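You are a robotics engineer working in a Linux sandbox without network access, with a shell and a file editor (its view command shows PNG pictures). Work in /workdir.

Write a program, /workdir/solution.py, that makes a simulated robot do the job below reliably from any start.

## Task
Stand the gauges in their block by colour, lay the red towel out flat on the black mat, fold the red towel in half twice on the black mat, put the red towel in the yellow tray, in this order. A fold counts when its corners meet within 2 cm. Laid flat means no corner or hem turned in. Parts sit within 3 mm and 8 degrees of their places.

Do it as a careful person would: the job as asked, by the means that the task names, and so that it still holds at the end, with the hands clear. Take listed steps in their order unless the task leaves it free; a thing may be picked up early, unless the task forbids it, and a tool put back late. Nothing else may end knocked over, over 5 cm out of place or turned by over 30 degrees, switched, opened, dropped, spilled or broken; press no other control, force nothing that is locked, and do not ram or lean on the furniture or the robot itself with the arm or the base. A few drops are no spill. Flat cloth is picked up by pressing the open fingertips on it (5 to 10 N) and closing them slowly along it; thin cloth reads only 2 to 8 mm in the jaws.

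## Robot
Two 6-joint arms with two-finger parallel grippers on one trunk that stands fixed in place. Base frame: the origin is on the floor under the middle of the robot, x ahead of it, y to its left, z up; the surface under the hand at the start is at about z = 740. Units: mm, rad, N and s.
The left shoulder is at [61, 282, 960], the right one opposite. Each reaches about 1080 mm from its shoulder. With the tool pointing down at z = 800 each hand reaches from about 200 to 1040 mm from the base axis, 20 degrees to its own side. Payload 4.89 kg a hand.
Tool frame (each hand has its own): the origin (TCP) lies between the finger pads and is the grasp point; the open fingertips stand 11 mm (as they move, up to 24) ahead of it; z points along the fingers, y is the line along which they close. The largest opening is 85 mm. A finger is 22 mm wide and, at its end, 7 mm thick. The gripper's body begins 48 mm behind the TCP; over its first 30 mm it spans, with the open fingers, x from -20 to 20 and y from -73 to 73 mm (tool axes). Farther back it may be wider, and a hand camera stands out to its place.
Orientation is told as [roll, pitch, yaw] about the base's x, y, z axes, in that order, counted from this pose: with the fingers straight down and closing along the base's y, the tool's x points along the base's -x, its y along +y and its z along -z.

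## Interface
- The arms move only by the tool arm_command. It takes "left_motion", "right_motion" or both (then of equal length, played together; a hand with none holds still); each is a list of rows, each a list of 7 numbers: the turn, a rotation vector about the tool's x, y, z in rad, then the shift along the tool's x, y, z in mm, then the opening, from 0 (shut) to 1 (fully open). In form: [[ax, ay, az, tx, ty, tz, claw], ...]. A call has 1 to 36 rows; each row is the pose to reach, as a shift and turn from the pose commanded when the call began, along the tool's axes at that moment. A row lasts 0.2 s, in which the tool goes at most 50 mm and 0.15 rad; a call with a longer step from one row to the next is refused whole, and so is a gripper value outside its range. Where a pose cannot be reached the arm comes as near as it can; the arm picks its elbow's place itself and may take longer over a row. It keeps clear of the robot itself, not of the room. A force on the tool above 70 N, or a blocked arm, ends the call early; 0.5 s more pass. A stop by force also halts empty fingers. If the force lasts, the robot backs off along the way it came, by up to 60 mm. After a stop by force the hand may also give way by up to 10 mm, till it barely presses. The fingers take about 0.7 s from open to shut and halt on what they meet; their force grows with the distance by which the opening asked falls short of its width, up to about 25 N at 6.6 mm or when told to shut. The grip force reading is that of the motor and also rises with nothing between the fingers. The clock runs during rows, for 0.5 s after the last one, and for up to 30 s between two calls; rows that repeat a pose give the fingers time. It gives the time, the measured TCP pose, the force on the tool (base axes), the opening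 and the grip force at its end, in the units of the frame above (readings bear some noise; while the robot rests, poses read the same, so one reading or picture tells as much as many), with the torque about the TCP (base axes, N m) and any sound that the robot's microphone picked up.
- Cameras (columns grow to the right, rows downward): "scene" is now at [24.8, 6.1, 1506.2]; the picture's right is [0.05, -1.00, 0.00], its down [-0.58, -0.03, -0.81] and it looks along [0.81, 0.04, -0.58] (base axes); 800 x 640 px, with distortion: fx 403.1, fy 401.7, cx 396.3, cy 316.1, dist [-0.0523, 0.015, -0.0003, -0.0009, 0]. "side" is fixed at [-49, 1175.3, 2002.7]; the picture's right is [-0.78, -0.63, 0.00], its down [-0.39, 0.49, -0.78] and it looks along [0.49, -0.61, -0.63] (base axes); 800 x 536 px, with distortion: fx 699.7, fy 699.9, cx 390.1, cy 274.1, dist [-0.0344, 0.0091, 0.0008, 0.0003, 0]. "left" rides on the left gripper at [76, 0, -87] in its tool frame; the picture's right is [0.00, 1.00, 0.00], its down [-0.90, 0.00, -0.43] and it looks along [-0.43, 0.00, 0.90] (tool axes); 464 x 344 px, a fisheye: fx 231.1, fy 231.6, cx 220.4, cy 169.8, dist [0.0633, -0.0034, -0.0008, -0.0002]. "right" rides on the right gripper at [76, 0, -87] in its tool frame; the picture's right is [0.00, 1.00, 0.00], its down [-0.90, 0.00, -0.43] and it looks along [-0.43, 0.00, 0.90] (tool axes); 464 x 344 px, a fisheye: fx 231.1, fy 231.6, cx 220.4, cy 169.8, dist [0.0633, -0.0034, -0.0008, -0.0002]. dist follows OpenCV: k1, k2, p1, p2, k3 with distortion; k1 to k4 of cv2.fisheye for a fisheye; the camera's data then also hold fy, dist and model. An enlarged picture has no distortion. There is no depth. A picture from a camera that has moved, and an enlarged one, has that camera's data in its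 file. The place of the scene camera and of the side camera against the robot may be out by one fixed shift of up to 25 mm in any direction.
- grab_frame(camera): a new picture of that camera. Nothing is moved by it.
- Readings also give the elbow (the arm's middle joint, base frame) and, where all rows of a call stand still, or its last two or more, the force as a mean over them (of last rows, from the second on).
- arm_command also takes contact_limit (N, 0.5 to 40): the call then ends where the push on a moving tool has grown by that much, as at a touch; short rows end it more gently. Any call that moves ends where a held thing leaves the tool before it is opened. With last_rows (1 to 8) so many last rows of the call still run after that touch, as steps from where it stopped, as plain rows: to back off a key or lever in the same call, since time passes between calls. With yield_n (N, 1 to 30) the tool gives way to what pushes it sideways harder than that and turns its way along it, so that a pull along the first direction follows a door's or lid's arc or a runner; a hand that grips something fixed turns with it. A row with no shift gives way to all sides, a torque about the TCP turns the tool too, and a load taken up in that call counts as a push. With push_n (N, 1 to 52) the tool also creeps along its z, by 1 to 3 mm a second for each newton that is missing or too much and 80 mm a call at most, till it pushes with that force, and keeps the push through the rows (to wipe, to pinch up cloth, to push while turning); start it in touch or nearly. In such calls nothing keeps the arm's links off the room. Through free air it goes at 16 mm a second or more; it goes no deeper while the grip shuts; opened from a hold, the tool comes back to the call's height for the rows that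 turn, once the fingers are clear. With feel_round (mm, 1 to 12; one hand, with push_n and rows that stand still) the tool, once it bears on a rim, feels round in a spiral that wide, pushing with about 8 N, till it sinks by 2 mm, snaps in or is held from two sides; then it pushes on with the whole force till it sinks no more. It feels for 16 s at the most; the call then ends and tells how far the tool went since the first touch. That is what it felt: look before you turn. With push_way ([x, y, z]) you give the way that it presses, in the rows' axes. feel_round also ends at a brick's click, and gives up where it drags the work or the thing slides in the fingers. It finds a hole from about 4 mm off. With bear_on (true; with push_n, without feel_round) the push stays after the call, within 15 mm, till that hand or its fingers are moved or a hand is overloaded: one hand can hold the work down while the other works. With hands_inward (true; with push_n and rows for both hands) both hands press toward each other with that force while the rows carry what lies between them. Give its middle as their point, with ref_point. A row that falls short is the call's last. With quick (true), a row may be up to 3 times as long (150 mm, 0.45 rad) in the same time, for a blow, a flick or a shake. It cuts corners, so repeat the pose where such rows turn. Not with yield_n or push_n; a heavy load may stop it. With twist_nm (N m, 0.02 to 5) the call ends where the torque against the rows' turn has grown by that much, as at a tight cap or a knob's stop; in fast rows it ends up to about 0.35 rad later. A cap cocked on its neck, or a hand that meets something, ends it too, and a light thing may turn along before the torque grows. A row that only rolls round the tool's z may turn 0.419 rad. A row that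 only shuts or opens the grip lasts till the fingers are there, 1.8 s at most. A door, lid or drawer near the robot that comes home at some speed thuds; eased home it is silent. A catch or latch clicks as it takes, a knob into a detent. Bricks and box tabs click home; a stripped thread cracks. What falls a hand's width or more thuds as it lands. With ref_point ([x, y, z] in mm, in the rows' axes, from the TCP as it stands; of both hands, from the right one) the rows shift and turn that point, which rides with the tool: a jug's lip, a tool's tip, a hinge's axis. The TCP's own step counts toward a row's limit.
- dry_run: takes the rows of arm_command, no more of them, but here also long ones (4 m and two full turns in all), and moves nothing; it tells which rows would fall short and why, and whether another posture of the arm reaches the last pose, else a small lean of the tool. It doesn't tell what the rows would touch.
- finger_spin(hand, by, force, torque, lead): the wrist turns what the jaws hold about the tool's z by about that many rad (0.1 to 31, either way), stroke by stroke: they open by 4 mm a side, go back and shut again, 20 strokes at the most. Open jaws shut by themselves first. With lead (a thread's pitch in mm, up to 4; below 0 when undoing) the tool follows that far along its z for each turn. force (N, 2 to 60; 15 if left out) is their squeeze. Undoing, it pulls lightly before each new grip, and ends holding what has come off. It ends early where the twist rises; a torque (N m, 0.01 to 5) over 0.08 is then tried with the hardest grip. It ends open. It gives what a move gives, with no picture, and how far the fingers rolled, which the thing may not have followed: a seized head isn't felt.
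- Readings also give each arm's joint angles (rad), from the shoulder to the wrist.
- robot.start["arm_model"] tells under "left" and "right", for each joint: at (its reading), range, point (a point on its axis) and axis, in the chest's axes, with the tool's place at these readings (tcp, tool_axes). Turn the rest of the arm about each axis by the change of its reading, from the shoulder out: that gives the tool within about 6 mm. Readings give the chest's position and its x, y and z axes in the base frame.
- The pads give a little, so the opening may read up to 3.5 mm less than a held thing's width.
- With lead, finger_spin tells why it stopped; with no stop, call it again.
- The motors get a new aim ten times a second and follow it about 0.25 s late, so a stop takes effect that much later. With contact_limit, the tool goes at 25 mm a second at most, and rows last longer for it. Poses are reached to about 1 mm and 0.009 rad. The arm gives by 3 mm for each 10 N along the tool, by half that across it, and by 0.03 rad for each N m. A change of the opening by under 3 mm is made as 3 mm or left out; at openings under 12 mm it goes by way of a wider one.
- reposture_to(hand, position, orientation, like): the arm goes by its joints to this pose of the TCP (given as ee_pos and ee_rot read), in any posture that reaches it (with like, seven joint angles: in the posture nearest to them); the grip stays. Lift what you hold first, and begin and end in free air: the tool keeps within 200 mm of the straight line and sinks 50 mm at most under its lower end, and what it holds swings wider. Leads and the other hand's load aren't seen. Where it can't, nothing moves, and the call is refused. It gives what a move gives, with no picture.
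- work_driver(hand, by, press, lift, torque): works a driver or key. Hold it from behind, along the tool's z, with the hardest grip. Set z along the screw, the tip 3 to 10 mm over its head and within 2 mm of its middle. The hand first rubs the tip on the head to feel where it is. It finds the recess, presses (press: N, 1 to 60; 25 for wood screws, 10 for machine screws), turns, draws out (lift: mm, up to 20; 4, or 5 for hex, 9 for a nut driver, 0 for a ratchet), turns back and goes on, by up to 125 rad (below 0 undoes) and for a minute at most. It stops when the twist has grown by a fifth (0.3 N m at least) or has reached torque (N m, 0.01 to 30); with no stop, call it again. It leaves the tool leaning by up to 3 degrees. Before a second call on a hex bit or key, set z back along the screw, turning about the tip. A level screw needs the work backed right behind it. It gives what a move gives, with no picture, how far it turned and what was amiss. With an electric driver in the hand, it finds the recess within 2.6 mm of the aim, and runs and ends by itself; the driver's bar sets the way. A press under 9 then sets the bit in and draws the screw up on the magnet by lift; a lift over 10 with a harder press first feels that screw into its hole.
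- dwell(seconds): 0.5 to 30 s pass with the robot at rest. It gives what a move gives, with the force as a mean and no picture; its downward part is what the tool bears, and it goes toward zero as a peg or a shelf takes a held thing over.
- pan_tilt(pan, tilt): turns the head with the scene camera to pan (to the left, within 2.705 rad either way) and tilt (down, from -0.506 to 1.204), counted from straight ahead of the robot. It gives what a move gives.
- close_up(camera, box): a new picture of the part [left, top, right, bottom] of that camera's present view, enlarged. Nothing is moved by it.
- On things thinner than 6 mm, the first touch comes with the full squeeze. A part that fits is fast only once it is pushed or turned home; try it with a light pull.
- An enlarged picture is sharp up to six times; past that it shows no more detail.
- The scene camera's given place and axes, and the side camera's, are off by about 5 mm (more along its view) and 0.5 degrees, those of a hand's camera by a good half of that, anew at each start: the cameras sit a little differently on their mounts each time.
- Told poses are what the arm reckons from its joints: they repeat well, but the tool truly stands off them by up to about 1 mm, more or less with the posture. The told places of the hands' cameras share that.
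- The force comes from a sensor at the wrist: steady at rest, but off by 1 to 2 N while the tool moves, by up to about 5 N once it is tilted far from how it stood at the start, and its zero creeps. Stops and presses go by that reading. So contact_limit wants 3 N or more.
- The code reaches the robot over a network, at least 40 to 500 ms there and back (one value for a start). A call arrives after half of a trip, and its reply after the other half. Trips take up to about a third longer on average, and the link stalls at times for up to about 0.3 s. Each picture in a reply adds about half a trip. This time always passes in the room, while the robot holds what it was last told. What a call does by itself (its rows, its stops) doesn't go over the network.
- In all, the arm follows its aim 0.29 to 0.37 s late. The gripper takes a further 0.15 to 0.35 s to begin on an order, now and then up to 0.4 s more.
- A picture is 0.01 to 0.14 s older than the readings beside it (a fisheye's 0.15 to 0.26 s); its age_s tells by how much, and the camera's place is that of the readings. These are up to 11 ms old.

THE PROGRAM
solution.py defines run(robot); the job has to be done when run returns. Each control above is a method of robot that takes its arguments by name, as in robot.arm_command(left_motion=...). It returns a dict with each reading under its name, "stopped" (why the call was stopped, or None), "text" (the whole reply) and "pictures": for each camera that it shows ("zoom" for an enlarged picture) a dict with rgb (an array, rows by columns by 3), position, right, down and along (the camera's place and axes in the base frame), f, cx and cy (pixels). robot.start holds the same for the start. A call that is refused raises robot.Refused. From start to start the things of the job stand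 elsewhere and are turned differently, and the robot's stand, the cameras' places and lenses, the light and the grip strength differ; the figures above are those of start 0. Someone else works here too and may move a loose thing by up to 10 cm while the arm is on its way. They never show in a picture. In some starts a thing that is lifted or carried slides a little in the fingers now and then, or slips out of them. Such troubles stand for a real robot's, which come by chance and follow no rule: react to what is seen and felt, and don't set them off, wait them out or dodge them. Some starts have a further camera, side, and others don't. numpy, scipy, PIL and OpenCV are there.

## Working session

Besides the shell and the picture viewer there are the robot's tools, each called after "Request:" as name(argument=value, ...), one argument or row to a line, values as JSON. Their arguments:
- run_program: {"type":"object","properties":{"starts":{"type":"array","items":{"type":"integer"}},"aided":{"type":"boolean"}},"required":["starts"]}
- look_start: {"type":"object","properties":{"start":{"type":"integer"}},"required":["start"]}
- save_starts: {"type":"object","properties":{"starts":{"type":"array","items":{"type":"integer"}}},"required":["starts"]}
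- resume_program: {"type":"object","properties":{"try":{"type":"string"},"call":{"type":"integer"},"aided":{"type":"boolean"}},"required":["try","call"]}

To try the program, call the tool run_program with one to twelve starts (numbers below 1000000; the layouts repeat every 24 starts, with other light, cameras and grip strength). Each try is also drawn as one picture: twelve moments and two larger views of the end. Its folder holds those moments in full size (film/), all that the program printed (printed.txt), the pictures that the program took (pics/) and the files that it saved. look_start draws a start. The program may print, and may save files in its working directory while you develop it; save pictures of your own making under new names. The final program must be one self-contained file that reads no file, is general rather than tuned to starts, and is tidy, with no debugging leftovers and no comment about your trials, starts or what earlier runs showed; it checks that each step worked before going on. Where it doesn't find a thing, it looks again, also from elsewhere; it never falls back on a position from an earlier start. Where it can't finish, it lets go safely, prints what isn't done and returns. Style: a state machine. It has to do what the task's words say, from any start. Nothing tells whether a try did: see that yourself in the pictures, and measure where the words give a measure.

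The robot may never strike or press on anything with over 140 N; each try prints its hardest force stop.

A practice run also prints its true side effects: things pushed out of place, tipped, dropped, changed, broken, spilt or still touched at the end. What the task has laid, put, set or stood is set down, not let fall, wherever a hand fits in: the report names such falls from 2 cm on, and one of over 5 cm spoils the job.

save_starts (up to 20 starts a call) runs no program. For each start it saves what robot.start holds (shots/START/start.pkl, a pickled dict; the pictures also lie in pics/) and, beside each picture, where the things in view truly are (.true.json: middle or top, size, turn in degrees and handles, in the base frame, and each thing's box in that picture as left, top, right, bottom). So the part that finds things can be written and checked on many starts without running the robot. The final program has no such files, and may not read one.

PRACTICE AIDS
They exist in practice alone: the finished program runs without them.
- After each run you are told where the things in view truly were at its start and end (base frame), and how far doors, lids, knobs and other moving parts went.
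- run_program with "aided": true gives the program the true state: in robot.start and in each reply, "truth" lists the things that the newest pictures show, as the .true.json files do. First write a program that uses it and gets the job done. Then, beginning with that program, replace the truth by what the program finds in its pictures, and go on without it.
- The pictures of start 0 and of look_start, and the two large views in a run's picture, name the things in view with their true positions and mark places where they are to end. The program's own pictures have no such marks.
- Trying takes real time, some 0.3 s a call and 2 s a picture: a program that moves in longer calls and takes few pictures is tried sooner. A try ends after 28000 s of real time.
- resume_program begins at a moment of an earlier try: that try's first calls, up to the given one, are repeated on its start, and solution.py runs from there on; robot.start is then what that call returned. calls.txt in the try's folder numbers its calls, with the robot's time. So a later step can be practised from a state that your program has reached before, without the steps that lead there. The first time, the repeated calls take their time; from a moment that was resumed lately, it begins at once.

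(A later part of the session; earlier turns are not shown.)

```bash
cd /workdir && cat src/30_gauge_work.py src/x3.py src/dev_hook.py
```

```text
# ---------------------------------------------------------------- working with the gauges

class Grasp:
    """A way to take a gauge: the tool's pose and opening, and how the gauge then sits in the tool."""

    def __init__(self, gauge, place, axes, opening, endwise=False):
        self.place, self.axes, self.opening, self.endwise = place, axes, opening, endwise
        self.colour = gauge.colour
        self.centre = axes.T @ (gauge.centre - place)
        self.axis = axes.T @ gauge.axis
        self.exit = unit(UP - axes[:, 2]) if gauge.tilt > 0.1 else UP

    def upright_at(self, tip, yaw):
        """The tool's pose that holds the gauge upright with the end of its pin at tip."""
        axes = tool(yaw, np.arctan2(-self.axis[0], -self.axis[2]))
        return tip + UP * TIP - axes @ self.centre, axes


class GaugeWork:
    """Brings the six gauges into the block with the left hand."""

    hand = "left"

    def __init__(self, rig):
        self.rig = rig
        self.block, self.stand = new_block(), None
        self.gauges = {}
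        self.attempts = dict.fromkeys(COLOURS, 0)

    @property
    def plates(self):
        return [self.block] + [self.stand] * (self.stand is not None)

    def hole(self, colour):
        return self.block.holes()[COLOURS.index(colour)]

    def seated(self, colour):
        gauge = self.gauges.get(colour)
        if gauge is None or gauge.tilt > 0.14:
            return False
        off = gauge.centre - UP * HANDLE_HALF - self.hole(colour)
        return norm(off[:2]) < 4 and abs(off[2]) < 3

    # -- looking

    def view(self, target, half, distance, yaw=0.0, slant=0.0):
        """A close picture of a box around the target; the camera slants as the arm's reach needs."""
        for slant in slant + np.arange(8) * 0.1:
            place, axes = viewpoint(target, distance, yaw, slant)
            if spare_reach(self.hand, place, axes) > 8:
                break
        self.rig.travel(self.hand, place, axes, FULL_OPEN, height=min(890.0, max(place[2], 860.0)), settle=2)
        return self.rig.zoom(self.hand, box_around(target, half))

    def overview(self, shift=0.0):
        middle = vec(self.block.top[0] - 135, self.block.top[1] + 20, TABLE + 15)
        views = []
        for side in (-1, 1):
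            place, axes = viewpoint(middle + (shift, side * 85, 0), 390, 0.0, 0.12)
            self.rig.travel(self.hand, place, axes, FULL_OPEN, settle=2)
            views.append(self.rig.zoom(self.hand, box_around(middle, np.array([190, 190, 0]))))
        return views, middle[:2] - (215, 220), middle[:2] + (215, 220)

    def find_block(self, scene):
        """Find the block from the head, then measure it and the hand camera from close by."""
        rig, block = self.rig, self.block
        if block.search([scene], (620, -100), (1000, 700), np.arange(-6, 6) * np.pi / 12) < 0.25:
            raise Failed("the gauge block is not in sight")
        views, low, high = self.overview()
        rig.balance(self.hand, views[0], low, high)
        rig.balance(self.hand, views[1], low, high)
        block.search(views[:1], block.top[:2] - 60, block.top[:2] + 60, np.arange(-18, 18) * np.pi / 36)
        rim = np.array([way(a) for a in np.arange(12) * np.pi / 6])

        def ring_match(yaw):
            block.yaw = yaw
            return sum(views[0].read(views[0].likeness(c), hole + rim * (radius - 1.5)).mean()
                       for c, hole, radius in zip(COLOURS, block.holes(), block.radii))
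        block.yaw = max((block.yaw, wrap(block.yaw + np.pi)), key=ring_match)
        close = [self.view(block.top, np.array([48, 72, 0]), 220, yaw, slant)
                 for yaw, slant in ((1.2, 0.3), (0, 0.75), (0, 0.2), (-1.2, 0.3))]
        rig.seat[self.hand], spread = calibrate(views + close, block)
        log('block', block.top, block.yaw * 1000, 'seat', rig.seat[self.hand] * [1, 1, 1, 57, 57, 57], spread)

    def survey(self):
        """Find the stand and all gauges; what is missing is looked for from other places."""
        self.gauges, views = {}, []
        for shift in (0.0, 70.0, -90.0):
            views, low, high = self.overview(shift)
            self.find_stand(views, low + 60, high - 60)
            wide = 90 * (shift != 0)
            for colour in COLOURS:
                if colour not in self.gauges:
                    gauge = find_gauge(colour, views, low - wide, high + wide, self.plates)
                    if gauge:
                        self.gauges[colour] = gauge
                    log('survey', colour, *describe(self.rig, gauge))
            if len(self.gauges) == len(COLOURS):
                break

    def find_stand(self, views, low, high):
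        stand = new_stand()
        fit = stand.search(views, low, high, np.arange(-18, 18) * np.pi / 36)
        self.stand = stand if fit > 0.35 else None
        seen = refine_stand(views, stand) if self.stand else None
        log('stand', fit, stand.top, stand.yaw, seen, truth(None, 'drip stand'))

    def locate(self, colour, views, near):
        gauge = find_gauge(colour, views, near[:2] - 40, near[:2] + 40, self.plates)
        log('locate', colour, *describe(self.rig, gauge))
        if gauge is None:
            raise Retry(f"the {colour} gauge is no longer where it was")
        self.gauges[colour] = gauge
        return gauge

    # -- planning

    def clearance(self, points, ignore=None):
        """How far points stay from the things on the table, and from the card behind the block."""
        low = points[points[:, 2] < TABLE + 110]
        things = self.plates + [g for c, g in self.gauges.items() if c != ignore]
        gaps = [thing.distance(low).min() for thing in things] if len(low) else []
        return min(gaps + [self.block.top[0] + 125 - points[:, 0].max(), 30.0])

    def room(self, place, axes, opening, exit_way, ignore, load=None):
        """The clearance of the hand at a pose and on its way out; below zero if it cannot be there."""
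        away = place + exit_way * 60
        spare = min(spare_reach(self.hand, p, axes) for p in (place, away, vec(away[:2], 890)))
        if spare < 8:
            return spare - 58
        points = hand_points(opening) @ axes.T + place
        if min(points[:, 2].min() - 0.5, arm_posture(self.hand, place, axes)[2][:, 2].min() - 75) < TABLE:
            return -40.0
        if load is not None:
            points = np.vstack([points, load])
        return self.clearance(np.vstack([points + exit_way * d for d in (0, 8, 18, 35)]), ignore)

    def upright_grasps(self, gauge):
        flat = heading(gauge.axes[:, 0])
        for yaw in wrap(flat + np.arange(8) * np.pi / 4):
            for lean in (0.17, 0.0):
                axes = tool(yaw, lean)
                place = gauge.centre - UP * 1.5 - axes[:, 2] * tip_ahead(20)
                place -= way(yaw) * (-10 * np.tan(lean))
                for opening in (40.0, 30.0):
                    yield Grasp(gauge, place, axes, opening), 1.2 * abs(yaw) + 3 * (lean == 0) + (opening < 40)

    def tilted_grasps(self, gauge):
        """Grasps across the handle from which a turn of the hand brings the gauge upright."""
        for side in (1, -1):
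            yaw = wrap(heading(gauge.axis * side))
            for final in np.radians((10, 25, 38, 50, 60, 68)):
                for final in (final, -final):
                    lean = final - side * gauge.tilt
                    if abs(lean) > 0.95 or final * side < -0.2:
                        continue
                    axes = tool(yaw, lean)
                    for along, opening in ((4, 36.0), (9, 36.0), (4, 28.0), (9, 28.0)):
                        place = self.reach_down(gauge.centre + gauge.axis * along, gauge, axes)
                        yield Grasp(gauge, place, axes, opening), (
                            4 * abs(abs(final) - min(0.87, gauge.tilt / 2)) + (opening < 36) + (along > 4))

    def reach_down(self, spot, gauge, axes, width=20.0):
        """The tool's place that has the pads at this spot, as deep as the ground lets the fingertips go."""
        under = [p.top[2] for p in self.plates if p.distance(vec(gauge.centre[:2], TABLE)) < 0]
        place = spot - axes[:, 2] * (tip_ahead(width) - 11)
        lowest = place[2] + axes[2, 2] * tip_ahead(width) - 11 * abs(axes[2, 0])
        return place + UP * max(0.0, (under[0] if under else TABLE) + 2.6 - lowest)

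    def shifting_grasps(self, gauge):
        """Grasps from straight above, across or end to end, that serve to lay a gauge down elsewhere."""
        for quarter in range(4):
            axes = tool(wrap(heading(gauge.axis) + quarter * np.pi / 2))
            if quarter % 2 == 0:
                for along, opening in ((0, 36.0), (0, 27.0), (10, 27.0), (-10, 27.0)):
                    place = self.reach_down(gauge.centre + gauge.axis * along, gauge, axes)
                    yield Grasp(gauge, place, axes, opening), abs(along) / 10 + (opening < 36)
            elif abs(gauge.axis[2]) < 0.2:
                for aside in (0, 3, -3, 6, -6):
                    for opening in (74.0, 68.0):
                        spot = gauge.centre - gauge.axis * PIN_LENGTH / 2 + axes[:, 0] * aside
                        place = self.reach_down(spot, gauge, axes, 58.0)
                        yield Grasp(gauge, place, axes, opening, True), 2 + abs(aside) / 4 + (opening < 74) / 2

    def best_grasp(self, gauge, candidates, usable=lambda grasp: True):
        """The grasp with the most room for the least cost, and its room."""
        rated = []
        for grasp, cost in candidates:
            room = self.room(grasp.place, grasp.axes, grasp.opening, grasp.exit, gauge.colour)
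            rated.append((min(room, 7.0) * 1.5 - cost, room, grasp))
        rated.sort(key=lambda r: -r[0])
        return next(((grasp, room) for _, room, grasp in rated[:12] if usable(grasp)), (None, -50.0))

    def best_yaw(self, grasp, hole):
        """The hand's yaw for standing the held gauge in a hole, and the room that it leaves."""
        handle = hole + UP * (HANDLE_HALF + 1) + Gauge.CORNERS * [1, 1, 0.99]
        best = (-np.inf, 0.0, -50.0)
        for yaw in sorted(np.arange(-7, 8) * np.pi / 8, key=abs):
            if 7.0 - abs(yaw) <= best[0]:
                break
            place, axes = grasp.upright_at(hole - UP * PIN_LENGTH, yaw)
            room = self.room(place, axes, 32.0, UP, grasp.colour, handle + UP * 7)
            best = max(best, (min(room, 7.0) - abs(yaw), yaw, room))
        return best[1:]

    def best_rest(self, grasp):
        """An open hole of the drip stand and a yaw for standing the held gauge there, with the room."""
        options = []
        for i, hole in enumerate(self.stand.holes() if self.stand else []):
            others = [g.distance(hole + UP * 20) for c, g in self.gauges.items() if c != grasp.colour]
            if min(others, default=99) > 20:
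                yaw, room = self.best_yaw(grasp, hole)
                options.append((min(room, 7.0) - abs(yaw) - hole[0] / 100, i, yaw, room))
        return max(options)[1:] if options else (None, 0.0, -50.0)

    def plan(self, gauge):
        """What to do with a gauge next: (kind of move, grasp, room)."""
        if gauge.tilt < 0.1:
            hole = self.hole(gauge.colour)
            grasp, room = self.best_grasp(gauge, self.upright_grasps(gauge),
                                          lambda g: self.best_yaw(g, hole)[1] > 1.5)
            return "seat", grasp, room
        grasp, room = self.best_grasp(gauge, self.tilted_grasps(gauge), lambda g: self.best_rest(g)[2] > 3)
        if room > 2:
            return "raise", grasp, room
        other, other_room = self.best_grasp(gauge, self.shifting_grasps(gauge))
        return ("shift", other, other_room - 3) if other_room > room else ("raise", grasp, room - 3)

    def choose(self):
        """The gauge to handle next: leaning ones, then standing ones, then lying ones, given room."""
        def rank(gauge):
            kind = 0 if 0.1 < gauge.tilt < 1.2 else 1 if gauge.tilt <= 0.1 else 2
            return self.attempts[gauge.colour] // 4, kind, -self.hole(gauge.colour)[0]
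        waiting = sorted((g for c, g in self.gauges.items() if not self.seated(c) and self.attempts[c] < 10),
                         key=rank)
        rooms = []
        for gauge in waiting:
            kind, grasp, room = self.plan(gauge)
            log('choose', gauge.colour, kind, room)
            if room > 2:
                return gauge
            rooms.append(room if grasp else -np.inf)
        return waiting[int(np.argmax(rooms))] if rooms and max(rooms) > -12 else None

    # -- handling

    def holds(self):
        return self.rig.width(self.hand) > 13

    def carry(self, place, axes):
        self.rig.travel(self.hand, place, axes, settle=2)
        if not self.holds():
            raise Retry("the gauge has slipped from the fingers")
        if norm(self.rig.measured(self.hand)[0] - place) > 4:
            self.rig.travel(self.hand, place, axes, settle=2)

    def pick(self, gauge):
        """Measure the gauge from close by and take it; returns the kind of move and the grasp."""
        rig, hand, colour = self.rig, self.hand, gauge.colour
        self.attempts[colour] += 1
        half = np.array([42, 42, 25])
        kind, grasp, _ = self.plan(gauge)
        yaw = np.clip(split(grasp.axes)[0], -1.6, 1.6) if grasp else 0.0
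        views = [self.view(gauge.centre, half, 225, yaw, 0.0)]
        if kind != "seat":
            side = wrap(heading(gauge.axis) + np.pi / 2, np.pi)
            views.append(self.view(gauge.centre, half, 260, side, 0.6))
            gauge = self.locate(colour, views, gauge.centre)
            kind, grasp, _ = self.plan(gauge)
        if grasp is None:
            raise Retry(f"there is no room to take the {colour} gauge")
        rig.travel(hand, grasp.place + grasp.exit * 55, grasp.axes, grasp.opening, settle=3)
        views.append(rig.zoom(hand, box_around(gauge.centre, half * 0.8)))
        before, gauge = gauge, self.locate(colour, views, gauge.centre)
        if norm(gauge.centre - before.centre) > 8 or gauge.match(views[-1]) < 0.25:
            raise Retry(f"the {colour} gauge has moved")
        place = grasp.place + (gauge.centre - before.centre) * [1, 1, kind != "seat" and gauge.tilt < 1.2]
        if kind == "seat":
            place[2] += gauge.centre[2] - before.centre[2]
        axes = grasp.axes
        log('pick', colour, kind, place, np.degrees(split(axes)[0]), np.degrees(norm(split(axes)[1])), grasp.opening)
        rig.trim(hand, place + grasp.exit * (32 if kind == "seat" else 25), axes)
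        if rig.go(hand, place, step=5, contact_limit=5)["stopped"]:
            short = (rig.measured(hand)[0] - place) @ grasp.exit
            log('stopped short', short, rig.force(hand))
            rig.go(hand, rig.aim[hand][0] + grasp.exit * (1.5 if short < 4 else 45), step=15)
            if short >= 4:
                raise Retry(f"the fingers met something on their way to the {colour} gauge")
        rig.move({hand: [(None, None, w) for w in np.linspace(grasp.opening, 54 if grasp.endwise else 15, 6)[1:]]
                  + [(None, None, 0.0)]}, settle=3)
        held = Grasp(gauge, *rig.measured(hand), grasp.opening, grasp.endwise)
        width = rig.width(hand)
        log('gripped', width, rig.now['left_grasp_force'], rig.force(hand), held.centre, held.axis)
        if not (54 < width < 63 if grasp.endwise else 15 < width < 23):
            self.release(grasp.opening, grasp.exit)
            raise Retry(f"the fingers did not close on the {colour} gauge")
        held.centre[1] *= grasp.endwise
        del self.gauges[colour]
        rig.go(hand, rig.aim[hand][0] + grasp.exit * 32, step=12)
        return kind, held

    def release(self, opening, exit_way=UP):
        rig, hand = self.rig, self.hand
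        rig.squeeze(hand, opening, 4)
        rig.go(hand, rig.aim[hand][0] + exit_way * 45, step=15)

    def insert(self, held, hole, yaw, slack):
        """Lower the pin into a hole until the handle bears; feel for the hole if the pin meets the rim."""
        rig, hand = self.rig, self.hand
        rim, axes = held.upright_at(hole, yaw)
        down = (axes.T @ -UP).tolist()

        def depth():
            return rim[2] - rig.measured(hand)[0][2]

        rig.trim(hand, rim + UP * 4, axes)
        stopped = rig.go(hand, rim - UP * 6, step=1.5, contact_limit=4)["stopped"]
        log('enter', depth(), rig.force(hand), stopped and stopped[:40])
        if stopped and depth() < 5 and self.holds():
            reply = rig.move({hand: [HOLD] * 3}, push_n=8, feel_round=4 + slack, push_way=down)
            rig.aim[hand] = rig.measured(hand)
            log('felt', depth(), rig.measured(hand)[0] - rim, rig.force(hand), reply['text'][-300:].replace('\n', '|'))
        for limit in (6, 12):
            if 3 < depth() < PIN_LENGTH - 1.5 and self.holds():
                rig.go(hand, vec(rig.aim[hand][0][:2], rim[2] - PIN_LENGTH - 4), step=3, contact_limit=limit)
                log('down', depth(), rig.force(hand))
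        return depth()

    def seat(self, held):
        rig, hand, colour = self.rig, self.hand, held.colour
        hole = self.hole(colour)
        yaw, _ = self.best_yaw(held, hole)
        self.carry(*held.upright_at(hole + UP * 16, yaw))
        view = rig.zoom(hand, box_around(hole + UP * 22, np.array([28, 28, 30])))
        i = COLOURS.index(colour)
        ring = find_circle(view, view.likeness(colour), hole, self.block.radii[i])
        log('ring', None if ring is None else ring - hole, 'truth', *describe(rig, None, colour))
        if ring is not None:
            hole = ring
        depth = self.insert(held, hole, yaw, 0)
        self.finish(held, hole, depth)

    def finish(self, held, hole, depth):
        """Let go of a gauge that is in its hole; lay down one that is not."""
        if not self.holds():
            raise Retry("the gauge has slipped from the fingers")
        if depth < 9:
            self.rig.go(self.hand, self.rig.aim[self.hand][0] + UP * 25, step=10)
            self.shift(held)
            raise Retry(f"the {held.colour} gauge did not go into its hole")
        self.release(32.0)
        self.gauges[held.colour] = Gauge(held.colour, hole + UP * HANDLE_HALF, UP)
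        log('placed', *describe(self.rig, self.gauges[held.colour]))

    def raise_up(self, held):
        i, yaw, _ = self.best_rest(held)
        if i is None:
            return self.seat(held)
        hole = self.stand.holes()[i]
        self.carry(*held.upright_at(hole + UP * 16, yaw))
        view = self.rig.zoom(self.hand, box_around(hole + UP * 22, np.array([28, 28, 30])))
        seen = find_circle(view, view.likeness("black"), hole, STAND_HOLE)
        log('stand hole', None if seen is None else seen - hole, 'truth', *describe(self.rig, None, held.colour))
        self.finish(held, hole, self.insert(held, hole, yaw, 2))

    def shift(self, held):
        """Lay or stand the held gauge on a free part of the table, as it sits in the fingers."""
        rig, hand = self.rig, self.hand
        spots = level_grid(self.block.top[:2] - (265, 90), self.block.top[:2] + (-225, 130), 15, TABLE + 10)
        ring = np.array([way(a) * r for a in np.arange(8) * np.pi / 4 for r in (20, 45)])
        spot = max(spots.reshape(-1, 3), key=lambda s: self.clearance(s + ring) - norm(s - spots.mean((0, 1))) / 50)
        if held.endwise:
            axes = tool()
        elif abs(held.axis[2]) > 0.8:
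            axes = held.upright_at(spot, 0.0)[1]
        else:
            axes = tool(np.pi / 2, np.arctan2(held.axis[2] * np.sign(held.axis[0]), abs(held.axis[0])))
        axis = axes @ held.axis
        centre = vec(spot[:2], TABLE + max(HANDLE_FLAT, TIP * abs(axis[2])))
        place = centre - axes @ held.centre
        self.carry(place + UP * 14, axes)
        rig.go(hand, place - UP * 8, step=2.5, contact_limit=3.5)
        rig.go(hand, rig.aim[hand][0] + UP * 0.8)
        self.release(76.0 if held.endwise else 36.0)
        self.gauges[held.colour] = Gauge(held.colour, centre, axis)

    def handle(self, gauge):
        kind, held = self.pick(gauge)
        {"seat": self.seat, "raise": self.raise_up, "shift": self.shift}[kind](held)
def run(robot):
    rig=Rig(robot)
    rig.move({'left':[(vec(480,620,1050),tool(),85)],'right':[(vec(480,-560,1050),tool(),85)]})
    rig.call('pan_tilt',pan=0.05,tilt=0.72); sc=rig.look('scene')
    rig.balance('scene',sc,(620,-500),(1050,550))
    w=GaugeWork(rig); w.find_block(sc); w.survey()
    for i in range(30):
        g=w.choose()
        if g is None: break
        try: w.handle(g)
        except Retry as e:
            log('RETRY',e); w.survey()
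    w.survey()
    print('seated',[c for c in COLOURS if w.seated(c)],w.attempts)


# ---- development only
import time as _time, pickle as _pickle, traceback as _tb, os as _os
_REC = []
_T0 = _time.time()
def log(*a):
    with open('log.txt', 'a') as f:
        f.write(f"[{_REC[-1]['n'] if _REC else 0} t={_REC[-1]['reply'].get('clock') if _REC else 0} w={_time.time()-_T0:.0f}] " + ' '.join(np.array2string(x, precision=2, suppress_small=True, separator=',').replace('\n', '') if isinstance(x, np.ndarray) else (f'{x:.2f}' if isinstance(x, float) else str(x)) for x in a) + '\n')
def truth(rig, name=None):
    for r in reversed(_REC):
        t = r['reply'].get('truth') or []
        t = t.get('things', []) if isinstance(t, dict) else t
        for x in t:
            if x['name'] == name: return x
class _Spy:
    def __init__(s, robot):
        s._r = robot; s.start = robot.start; s.Refused = robot.Refused; s._keep('start', {}, robot.start)
    def _keep(s, name, args, reply):
        r = {k: v for k, v in reply.items() if k != 'pictures'}
        r['pictures'] = {c: {k: (cv2.imencode('.png', v)[1] if k == 'rgb' and _KEEP else None if k == 'rgb' else v) for k, v in p.items()} for c, p in reply.get('pictures', {}).items()}
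        _REC.append(dict(n=len(_REC), name=name, args=args, reply=r, wall=_time.time() - _T0))
    def __getattr__(s, name):
        def f(**a):
            r = getattr(s._r, name)(**a); s._keep(name, a, r); return r
        return f
_KEEP = False
_run = run
def run(robot):
    try:
        _run(_Spy(robot))
    except Exception:
        log(_tb.format_exc()); print(_tb.format_exc()[-600:])
    finally:
        _pickle.dump(_REC, open('rec.pkl', 'wb'))
def describe(rig, g, colour=None):
    t = truth(rig, (colour or (g.colour if g else '')) + ' pin gauge')
    out = [] if g is None else [g.centre, 'tilt', float(np.degrees(g.tilt)), 'head', float(np.degrees(heading(g.axis))), 'score', float(g.score)]
    if t: out += ['| true', (g.centre - g.axis * 10 - t['centre']) if g else np.array(t['centre']), t['tilt']]
    return out or [None]
def tnote():
    t = truth(None, 'red towel')
    return f"| {np.array(t['own_corners']).astype(int).tolist()} {t['lies_open']}".replace(', ', ',') if t else ''
```

```bash
cd /workdir && cat src/40_towel_vision.py src/50_towel_work.py src/x6.py
```

```text
# ---------------------------------------------------------------- seeing the towel

MAT_TOP = TABLE + 2.0


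class Outline:
    """The towel's silhouette on the table as a closed line of points 1 mm apart, anticlockwise."""

    def __init__(self, view, low, high, z=MAT_TOP + 1):
        self.view, self.low, self.z = view, np.array(low, float), z
        grid = level_grid(low, high, 1.0, z)
        red = (view.read(view.likeness("towel"), grid) > 0.5).astype(np.uint8)
        red = cv2.morphologyEx(red, cv2.MORPH_CLOSE, np.ones((3, 3), np.uint8))
        lines = cv2.findContours(red, cv2.RETR_EXTERNAL, cv2.CHAIN_APPROX_NONE)[0]
        line = max(lines, key=cv2.contourArea, default=None)
        self.area = 0.0 if line is None else cv2.contourArea(line)
        if self.area < 3000:
            raise Retry("the towel is not in sight")
        self.mask = cv2.drawContours(np.zeros_like(red), [line], -1, 1, -1)
        points = ndimage.gaussian_filter1d(line[:, 0, ::-1] + self.low, 1.2, axis=0, mode="wrap")
        if cv2.contourArea(points.astype(np.float32), True) < 0:
            points = points[::-1]
        run = vec(0, np.cumsum(norm(np.diff(points, axis=0))))
        marks = np.arange(0, run[-1], 1.0)
        self.points = np.c_[np.interp(marks, run, points[:, 0]), np.interp(marks, run, points[:, 1]),
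                            np.full(len(marks), z)]
        self.middle = grid[self.mask > 0].mean(0)

    def at(self, index):
        return self.points[np.asarray(index, int) % len(self.points)]

    def line(self, first, last):
        """A straight line through a stretch: a point, its direction from first to last, and the worst miss."""
        points = self.at(np.linspace(first, last, 24))
        centre = points.mean(0)
        along = np.linalg.svd(points - centre)[2][0]
        along = along * np.sign(along @ (points[-1] - points[0]))
        return centre, along, norm(np.cross(points - centre, along)).max()

    def straight_run(self, index, sense, tolerance=3.5):
        """How far the line runs straight from a point."""
        length = 20
        while length < 450 and self.line(index + sense * 6, index + sense * (length + 10))[2] < tolerance:
            length += 10
        return length

    def corners(self):
        """The places where the line turns outwards, the sharpest first."""
        index = np.arange(len(self.points))
        before, after = self.points - self.at(index - 22), self.at(index + 22) - self.points
        bend = np.arctan2(np.cross(before, after)[:, 2], np.sum(before * after, 1))
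        peaks = index[(bend > 0.6) & (bend == ndimage.maximum_filter1d(bend, 31, mode="wrap"))]
        return [Corner(self, i) for i in sorted(peaks, key=lambda i: -bend[i])]


class Corner:
    """A corner of the silhouette, with the directions of its two sides."""

    def __init__(self, outline, index):
        self.index = index
        fits = [outline.line(index + sense * 7, index + sense * 42) for sense in (1, -1)]
        (p, a, _), (q, b, _) = fits
        self.sides = np.array([a, b])
        self.angle = float(np.arccos(np.clip(a @ b, -1, 1)))
        self.inward = unit(a + b)
        meet = p + a * np.cross(q - p, b)[2] / max(np.cross(a, b)[2], 0.2)
        self.blunt = norm(meet - outline.at(index))
        self.place = meet if self.blunt < 6 else outline.at(index)
        self.runs = [outline.straight_run(index, sense) for sense in (1, -1)]
        self.flaw = abs(self.angle - np.pi / 2) / 0.25 + max(f[2] for f in fits) / 3 + self.blunt / 7


# ---------------------------------------------------------------- working with the towel

MAT_HALF = 220.0
TOWEL_SIDE = 330.0
AHEAD = way(0.0)
LEFT = way(np.pi / 2)


def fingertips_at(hand, spot, yaw, opening=0.0, level=False, least=0.0):
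    """The most upright pose that reaches a spot with the fingertips; level keeps both tips equally high."""
    outwards = unit(vec(spot[:2] - (60, 420 * SIDE[hand]), 0))
    towards = way(yaw) * np.sign(way(yaw) @ outwards) if level else outwards
    for lean in np.arange(least, 1.3, 0.04):
        axes = turn(np.cross(towards, UP), lean) @ tool(yaw)
        place = spot - axes[:, 2] * tip_ahead(opening) + UP * 11 * abs(axes[2, 0])
        if spare_reach(hand, place, axes) > 10:
            return place, axes
    raise Retry("a part of the towel is out of reach")


class TowelWork:
    """Spreads the towel on the mat, folds it twice and lays it in the tray."""

    def __init__(self, rig):
        self.rig = rig
        self.mat = None
        self.yaw = dict.fromkeys(HANDS, 0.0)

    # -- looking

    def park(self, *hands):
        rig = self.rig
        paths = {}
        for hand in hands:
            place = vec(560, self.mat[1] + SIDE[hand] * 480, 960)
            here = rig.aim[hand][0]
            if norm(here - place) > 10:
                paths[hand] = [(vec(here[:2], max(here[2], 900)), None, None), (place, tool(), None)]
        if paths:
            rig.move(paths)

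    def watch(self, hand, centre, half, distance):
        """The towel's outline as a hand's camera sees it from above."""
        yaw = 0.5 * heading(centre - (60, 420 * SIDE[hand], 0))
        for slant in np.arange(0.05, 0.9, 0.05):
            place, axes = viewpoint(centre, distance, yaw, slant)
            if spare_reach(hand, place, axes) > 8:
                break
        self.rig.travel(hand, place, axes, FULL_OPEN, settle=2)
        view = self.rig.zoom(hand, box_around(centre, vec(half, 0)))
        high = np.minimum(centre[:2] + half + 40, (1100, self.mat[1] + 250))
        outline = Outline(view, np.maximum(centre[:2] - half - 40, (540, -900)), high)
        log('outline', round(outline.area / TOWEL_SIDE ** 2, 3), [(c.place[:2].round().tolist(), round(float(c.flaw), 1), c.runs) for c in outline.corners()][:6], tnote())
        return outline

    def watch_mat(self):
        self.park("right")
        return self.watch("left", self.mat - AHEAD * 30, np.array([205, 225]), 450)

    # -- handling

    def holds(self, hand):
        return self.rig.width(hand) > 0.5

    def move_tips(self, routes, step=30.0, settle=0, **options):
        """Move the closed fingertips of each hand through spots, at the yaw that is set for it."""
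        paths = {hand: [(*fingertips_at(hand, spot, self.yaw[hand]), None) for spot in spots]
                 for hand, spots in routes.items()}
        reply = self.rig.move(paths, step, settle, **options)
        if not all(self.holds(hand) for hand in routes):
            raise Retry("the towel has slipped from the fingers")
        return reply

    def tips(self, hand):
        place, axes = self.rig.measured(hand)
        return place + axes[:, 2] * tip_ahead(0) - UP * 11 * abs(axes[2, 0])

    def pinch(self, hand, spot, line, opening, swing=0.0):
        """Press the open fingertips on the cloth and close them along a line; swing is the turn to follow."""
        rig = self.rig
        bearing = heading(spot - (60, 420 * SIDE[hand], 0))
        yaw = bearing - swing / 2 + wrap(heading(line) + np.pi / 2 - bearing + swing / 2, np.pi)
        place, axes = fingertips_at(hand, spot, yaw, opening, level=True)
        rig.travel(hand, place + UP * 12, axes, opening, height=850.0)
        rig.go(hand, place - UP * 6, step=5, contact_limit=3.5)
        closing = [(None, None, opening * share) for share in vec(1, 1, np.linspace(1, 0, 9)[1:], 0, 0, 0)]
        rig.move({hand: closing}, push_n=7, push_way=(axes.T @ -UP).tolist())
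        rig.aim[hand] = (rig.measured(hand)[0], axes)
        rig.go(hand, rig.aim[hand][0] + UP * 15, step=10, settle=1)
        self.yaw[hand] = yaw
        log('pinch', hand, spot, 'open', opening, 'lean', norm(split(axes)[1]), 'w', rig.width(hand), tnote())
        return self.holds(hand)

    def pinch_corner(self, hand, corner, swing=0.0, sizes=((20, 36),)):
        for inset, opening in sizes:
            if self.pinch(hand, corner.place + corner.inward * inset, corner.inward, opening, swing):
                return inset + opening / 2
        raise Retry("the fingers did not catch the towel's corner")

    def let_go(self, outwards):
        """Open the fingers just above the table and draw them off the cloth, each hand its own way."""
        rig = self.rig
        rig.move({hand: [(*fingertips_at(hand, vec(self.tips(hand)[:2], MAT_TOP + 6), self.yaw[hand]), None)]
                  for hand in outwards}, step=20)
        rig.move({hand: [(None, None, 40.0)] + [HOLD] * 4 + [(rig.aim[hand][0] + out * 30, None, None),
                                                             (rig.aim[hand][0] + out * 40 + UP * 60, None, None)]
                  for hand, out in outwards.items()}, step=12)

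    def trail(self, outline):
        """Hang the towel from its best corner and draw it over the mat, so that its far corner trails."""
        corner = min(outline.corners(), key=lambda c: c.flaw)
        self.park("left")
        self.pinch_corner("right", corner)
        y = self.mat[1]
        self.yaw["right"] = 0.0
        self.move_tips({"right": [vec(self.tips("right")[:2], 1180), vec(720, y + 110, 1180)]}, 40, 3)
        self.move_tips({"right": [vec(730, y + 20, 1055), vec(740, y - 130, 895), vec(750, y - 320, 770)]}, 25, 2)
        return corner.flaw < 1.5

    def take_far_hem(self):
        """With the left hand, pinch a hem some way from the trailing corner."""
        held = self.tips("right")
        outline = self.watch("left", vec(held[:2] + (0, 290), MAT_TOP), np.array([170, 190]), 400)
        reach = norm(outline.points - held)
        tail, options = reach.argmax(), []
        for sense in (1, -1):
            steps = np.arange(50, 150, 5)
            index = tail + sense * steps
            along = unit(outline.at(index + 15) - outline.at(index - 15))
            crossing = norm(np.cross(along, unit(outline.at(index) - held)))
            good = np.cumprod(crossing > 0.45).sum()
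            k = max(good - 4, 0)
            options.append((good + crossing[k], outline.at(index[k]), np.cross(UP, along[k])))
        _, point, inward = max(options, key=lambda o: o[0])
        if not self.pinch("left", point + inward * 17, inward, 40):
            raise Retry("the fingers did not catch the towel's hem")
        return norm(point - held) - 25

    def sweep(self, span, centre, course, step=25.0):
        """Carry the held edge, span wide, along a course of (x, z)."""
        self.move_tips({hand: [vec(x, centre + SIDE[hand] * span / 2, z) for x, z in course] for hand in HANDS},
                       step, 2)

    def raise_edge(self, span, centre, x, z, turns=(0.0, 0.0)):
        """Lift both hands and bring them side by side."""
        self.move_tips({hand: [vec(self.tips(hand)[:2], 880)] for hand in HANDS})
        for hand, angle in zip(HANDS, turns):
            self.yaw[hand] += angle
        self.sweep(span, centre, [(x, z)], 35)

    def open_out(self):
        """From one corner in the right hand, get the next corner into the left."""
        span, centre = self.take_far_hem(), self.mat[1] - 90
        self.raise_edge(span, centre, 640, 1060)
        self.sweep(span, centre, [(640, 1020), (760, 920), (900, 810), (950, 775)])
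        self.let_go({"left": LEFT})
        held = self.tips("right")
        outline = self.watch("left", vec(780, centre + 20, MAT_TOP), np.array([170, 190]), 400)
        corner = min(outline.corners(), key=lambda c: c.flaw + abs(norm(c.place - held) - TOWEL_SIDE + 25) / 25)
        self.pinch_corner("left", corner)
        self.raise_edge(220, self.mat[1], 640, 1095)
        span = self.stretch(220, self.mat[1], 640, 1095)
        self.sweep(span, self.mat[1], [(615, 1095), (625, 1040), (740, 945), (880, 820), (960, 765), (975, 755)])
        self.let_go({hand: AHEAD for hand in HANDS})

    def stretch(self, span, centre, x, z):
        """Draw the hands apart until the held edge is taut; returns how far apart they are."""
        self.move_tips({hand: [vec(x, centre + SIDE[hand] * 165, z)] for hand in HANDS}, 3, contact_limit=3)
        span = self.tips("left")[1] - self.tips("right")[1]
        log('stretched', span, self.rig.force('left'), self.rig.force('right'), self.rig.width('left'), self.rig.width('right'), tnote())
        return span - 5

    def best_hem(self, outline):
        """Two corners with a hem between them, as (left, right), or None."""
        corners, pairs = outline.corners(), []
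        for a in corners:
            for b in corners:
                length = norm(b.place - a.place)
                along = (b.place - a.place) / max(length, 1)
                if length > 200:
                    flaw = (max(a.flaw, b.flaw) + abs(length - TOWEL_SIDE + 5) / 30
                            + (norm(a.sides[0] - along) + norm(b.sides[1] + along)) / 0.7)
                    pairs.append((flaw, sorted((a, b), key=lambda c: -c.place[1])))
        flaw, pair = min(pairs, key=lambda p: p[0], default=(9, None))
        log('best hem', float(flaw))
        return pair if flaw < 2.6 else None

    def take_hem(self, pair, hems, body, skew=1.17, opening=36.0):
        """Pinch both corners of a hem, for laying it so that the towel lies towards body.

        Returns the turns that the hands have to make, and each grip's offset from its corner by then.
        """
        turns, offsets = [], []
        along = (opening / 2 + 3) * np.array([np.sin(skew), np.cos(skew)])
        along += 12 * np.cos(2 * skew) * np.array([np.cos(skew), -np.sin(skew)])
        for hand, corner, other, goal in zip(HANDS, pair, pair[::-1], hems):
            old = np.array(sorted(corner.sides, key=lambda s: -s @ (other.place - corner.place)))
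            new = np.array([goal, body])
            line, across = np.array([np.sin(skew), np.cos(skew)]), np.array([np.cos(skew), -np.sin(skew)])
            turns.append(wrap(heading(across @ new) - heading(across @ old)))
            if not self.pinch(hand, corner.place + along @ old, line @ old, opening, turns[-1]):
                raise Retry("the fingers did not catch the towel's corner")
            offsets.append((along + line * (opening / 2 - 3)) @ new)
        return turns, offsets

    def drop_corners(self):
        """Open both hands wide just above the cloth, and raise them."""
        rig = self.rig
        rig.move({hand: [(None, None, FULL_OPEN)] for hand in HANDS}, settle=6)
        log('opened', tnote())
        rig.move({hand: [(rig.aim[hand][0] + UP * 70, None, None)] for hand in HANDS}, step=20)

    def lay_out(self, pair, skew):
        """Hang the towel from a hem and draw it onto the mat towards the robot."""
        rig, y = self.rig, self.mat[1]
        self.park("left")
        turns, offsets = self.take_hem(pair, (-LEFT, LEFT), AHEAD, skew)
        span = TOWEL_SIDE - norm(offsets[0] - offsets[1]) - 6
        self.raise_edge(span, y, 900, 1095, turns)
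        log('hanging', span, rig.force('left'), rig.force('right'), tnote())
        rig.zoom('scene', box_around(vec(900, y, 930), np.array([0, 220, 200])))
        near = self.mat[0] - MAT_HALF + 25 + offsets[0][0]
        self.sweep(span, y, [(1020, 1095), (1010, 1040), (900, 945), (770, 825), (near + 30, 772), (near, 760)])
        log('laid', tnote())
        rig.zoom('scene', box_around(vec(720, y, 750), np.array([100, 200, 20])))
        self.drop_corners()

    def fold_towards_robot(self, outline, skew):
        rig = self.rig
        corners = sorted(outline.corners()[:4], key=lambda c: c.place[0])
        near, far = (sorted(pair, key=lambda c: -c.place[1]) for pair in (corners[:2], corners[2:]))
        hem = unit(near[1].place - near[0].place)
        self.park("left")
        turns, offsets = self.take_hem(far, (hem, -hem), np.cross(UP, hem), skew)
        starts = [self.tips(hand) for hand in HANDS]
        ends = [corner.place + offset for corner, offset in zip(near, offsets)]
        paths = {hand: [] for hand in HANDS}
        for share in np.linspace(0, 1, 13)[1:]:
            for hand, start, end, angle in zip(HANDS, starts, ends, turns):
                spot = start + (end - start) * (1 - np.cos(share * np.pi)) / 2
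                spot[1] = start[1] + (end[1] - start[1]) * min(1, 3 * share)
                spot[2] = MAT_TOP + 18 + 0.34 * norm(end - start) * np.sin(share * np.pi)
                paths[hand].append((*fingertips_at(hand, spot, self.yaw[hand] + angle * share), None))
        rig.move({h: p[:6] for h, p in paths.items()}, step=20)
        rig.zoom('scene', box_around(vec(800, self.mat[1], 780), np.array([160, 200, 50])))
        rig.move({h: p[6:] for h, p in paths.items()}, step=20, settle=2)
        log('folded', rig.width('left'), rig.width('right'), tnote())
        rig.zoom('scene', box_around(vec(720, self.mat[1], 750), np.array([100, 200, 20])))
        self.drop_corners()
def run(robot):
    rig=Rig(robot); w=TowelWork(rig); w.mat=np.array(truth(rig,'black mat')['top'],float); my=w.mat[1]
    key=int(sum(truth(rig,'red pin gauge')['centre']))
    w.park(*HANDS); rig.call('pan_tilt',pan=0.0,tilt=0.66); rig.look('scene')
    for h in HANDS: rig.balance(h,rig.views[h],(600,-700),(1050,700))
    def anywhere():
        w.park('left'); c=np.array(truth(rig,'red towel')['centre']); return w.watch('right',vec(c[:2],MAT_TOP),np.array([190,220]),420)
    o=anywhere(); n=0
    for i in range(8):
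        try:
            pair=w.best_hem(o)
            if pair:
                size=[(8,24),(12,32),(20,36)][(key+n)%3]; style=(key//3+n)%3; n+=1
                log('VARIANT',size,style); w.lay_out(pair,size,style); o=w.watch_mat()
                if n==3: break
            elif w.trail(o): w.open_out(); o=w.watch_mat()
            else: w.let_go({'right':-LEFT}); o=anywhere()
        except Retry as e:
            log('RETRY',e)
            held={h:-AHEAD for h in HANDS if w.holds(h) and rig.width(h)<12}
            if held: w.let_go(held)
            o=anywhere()
```

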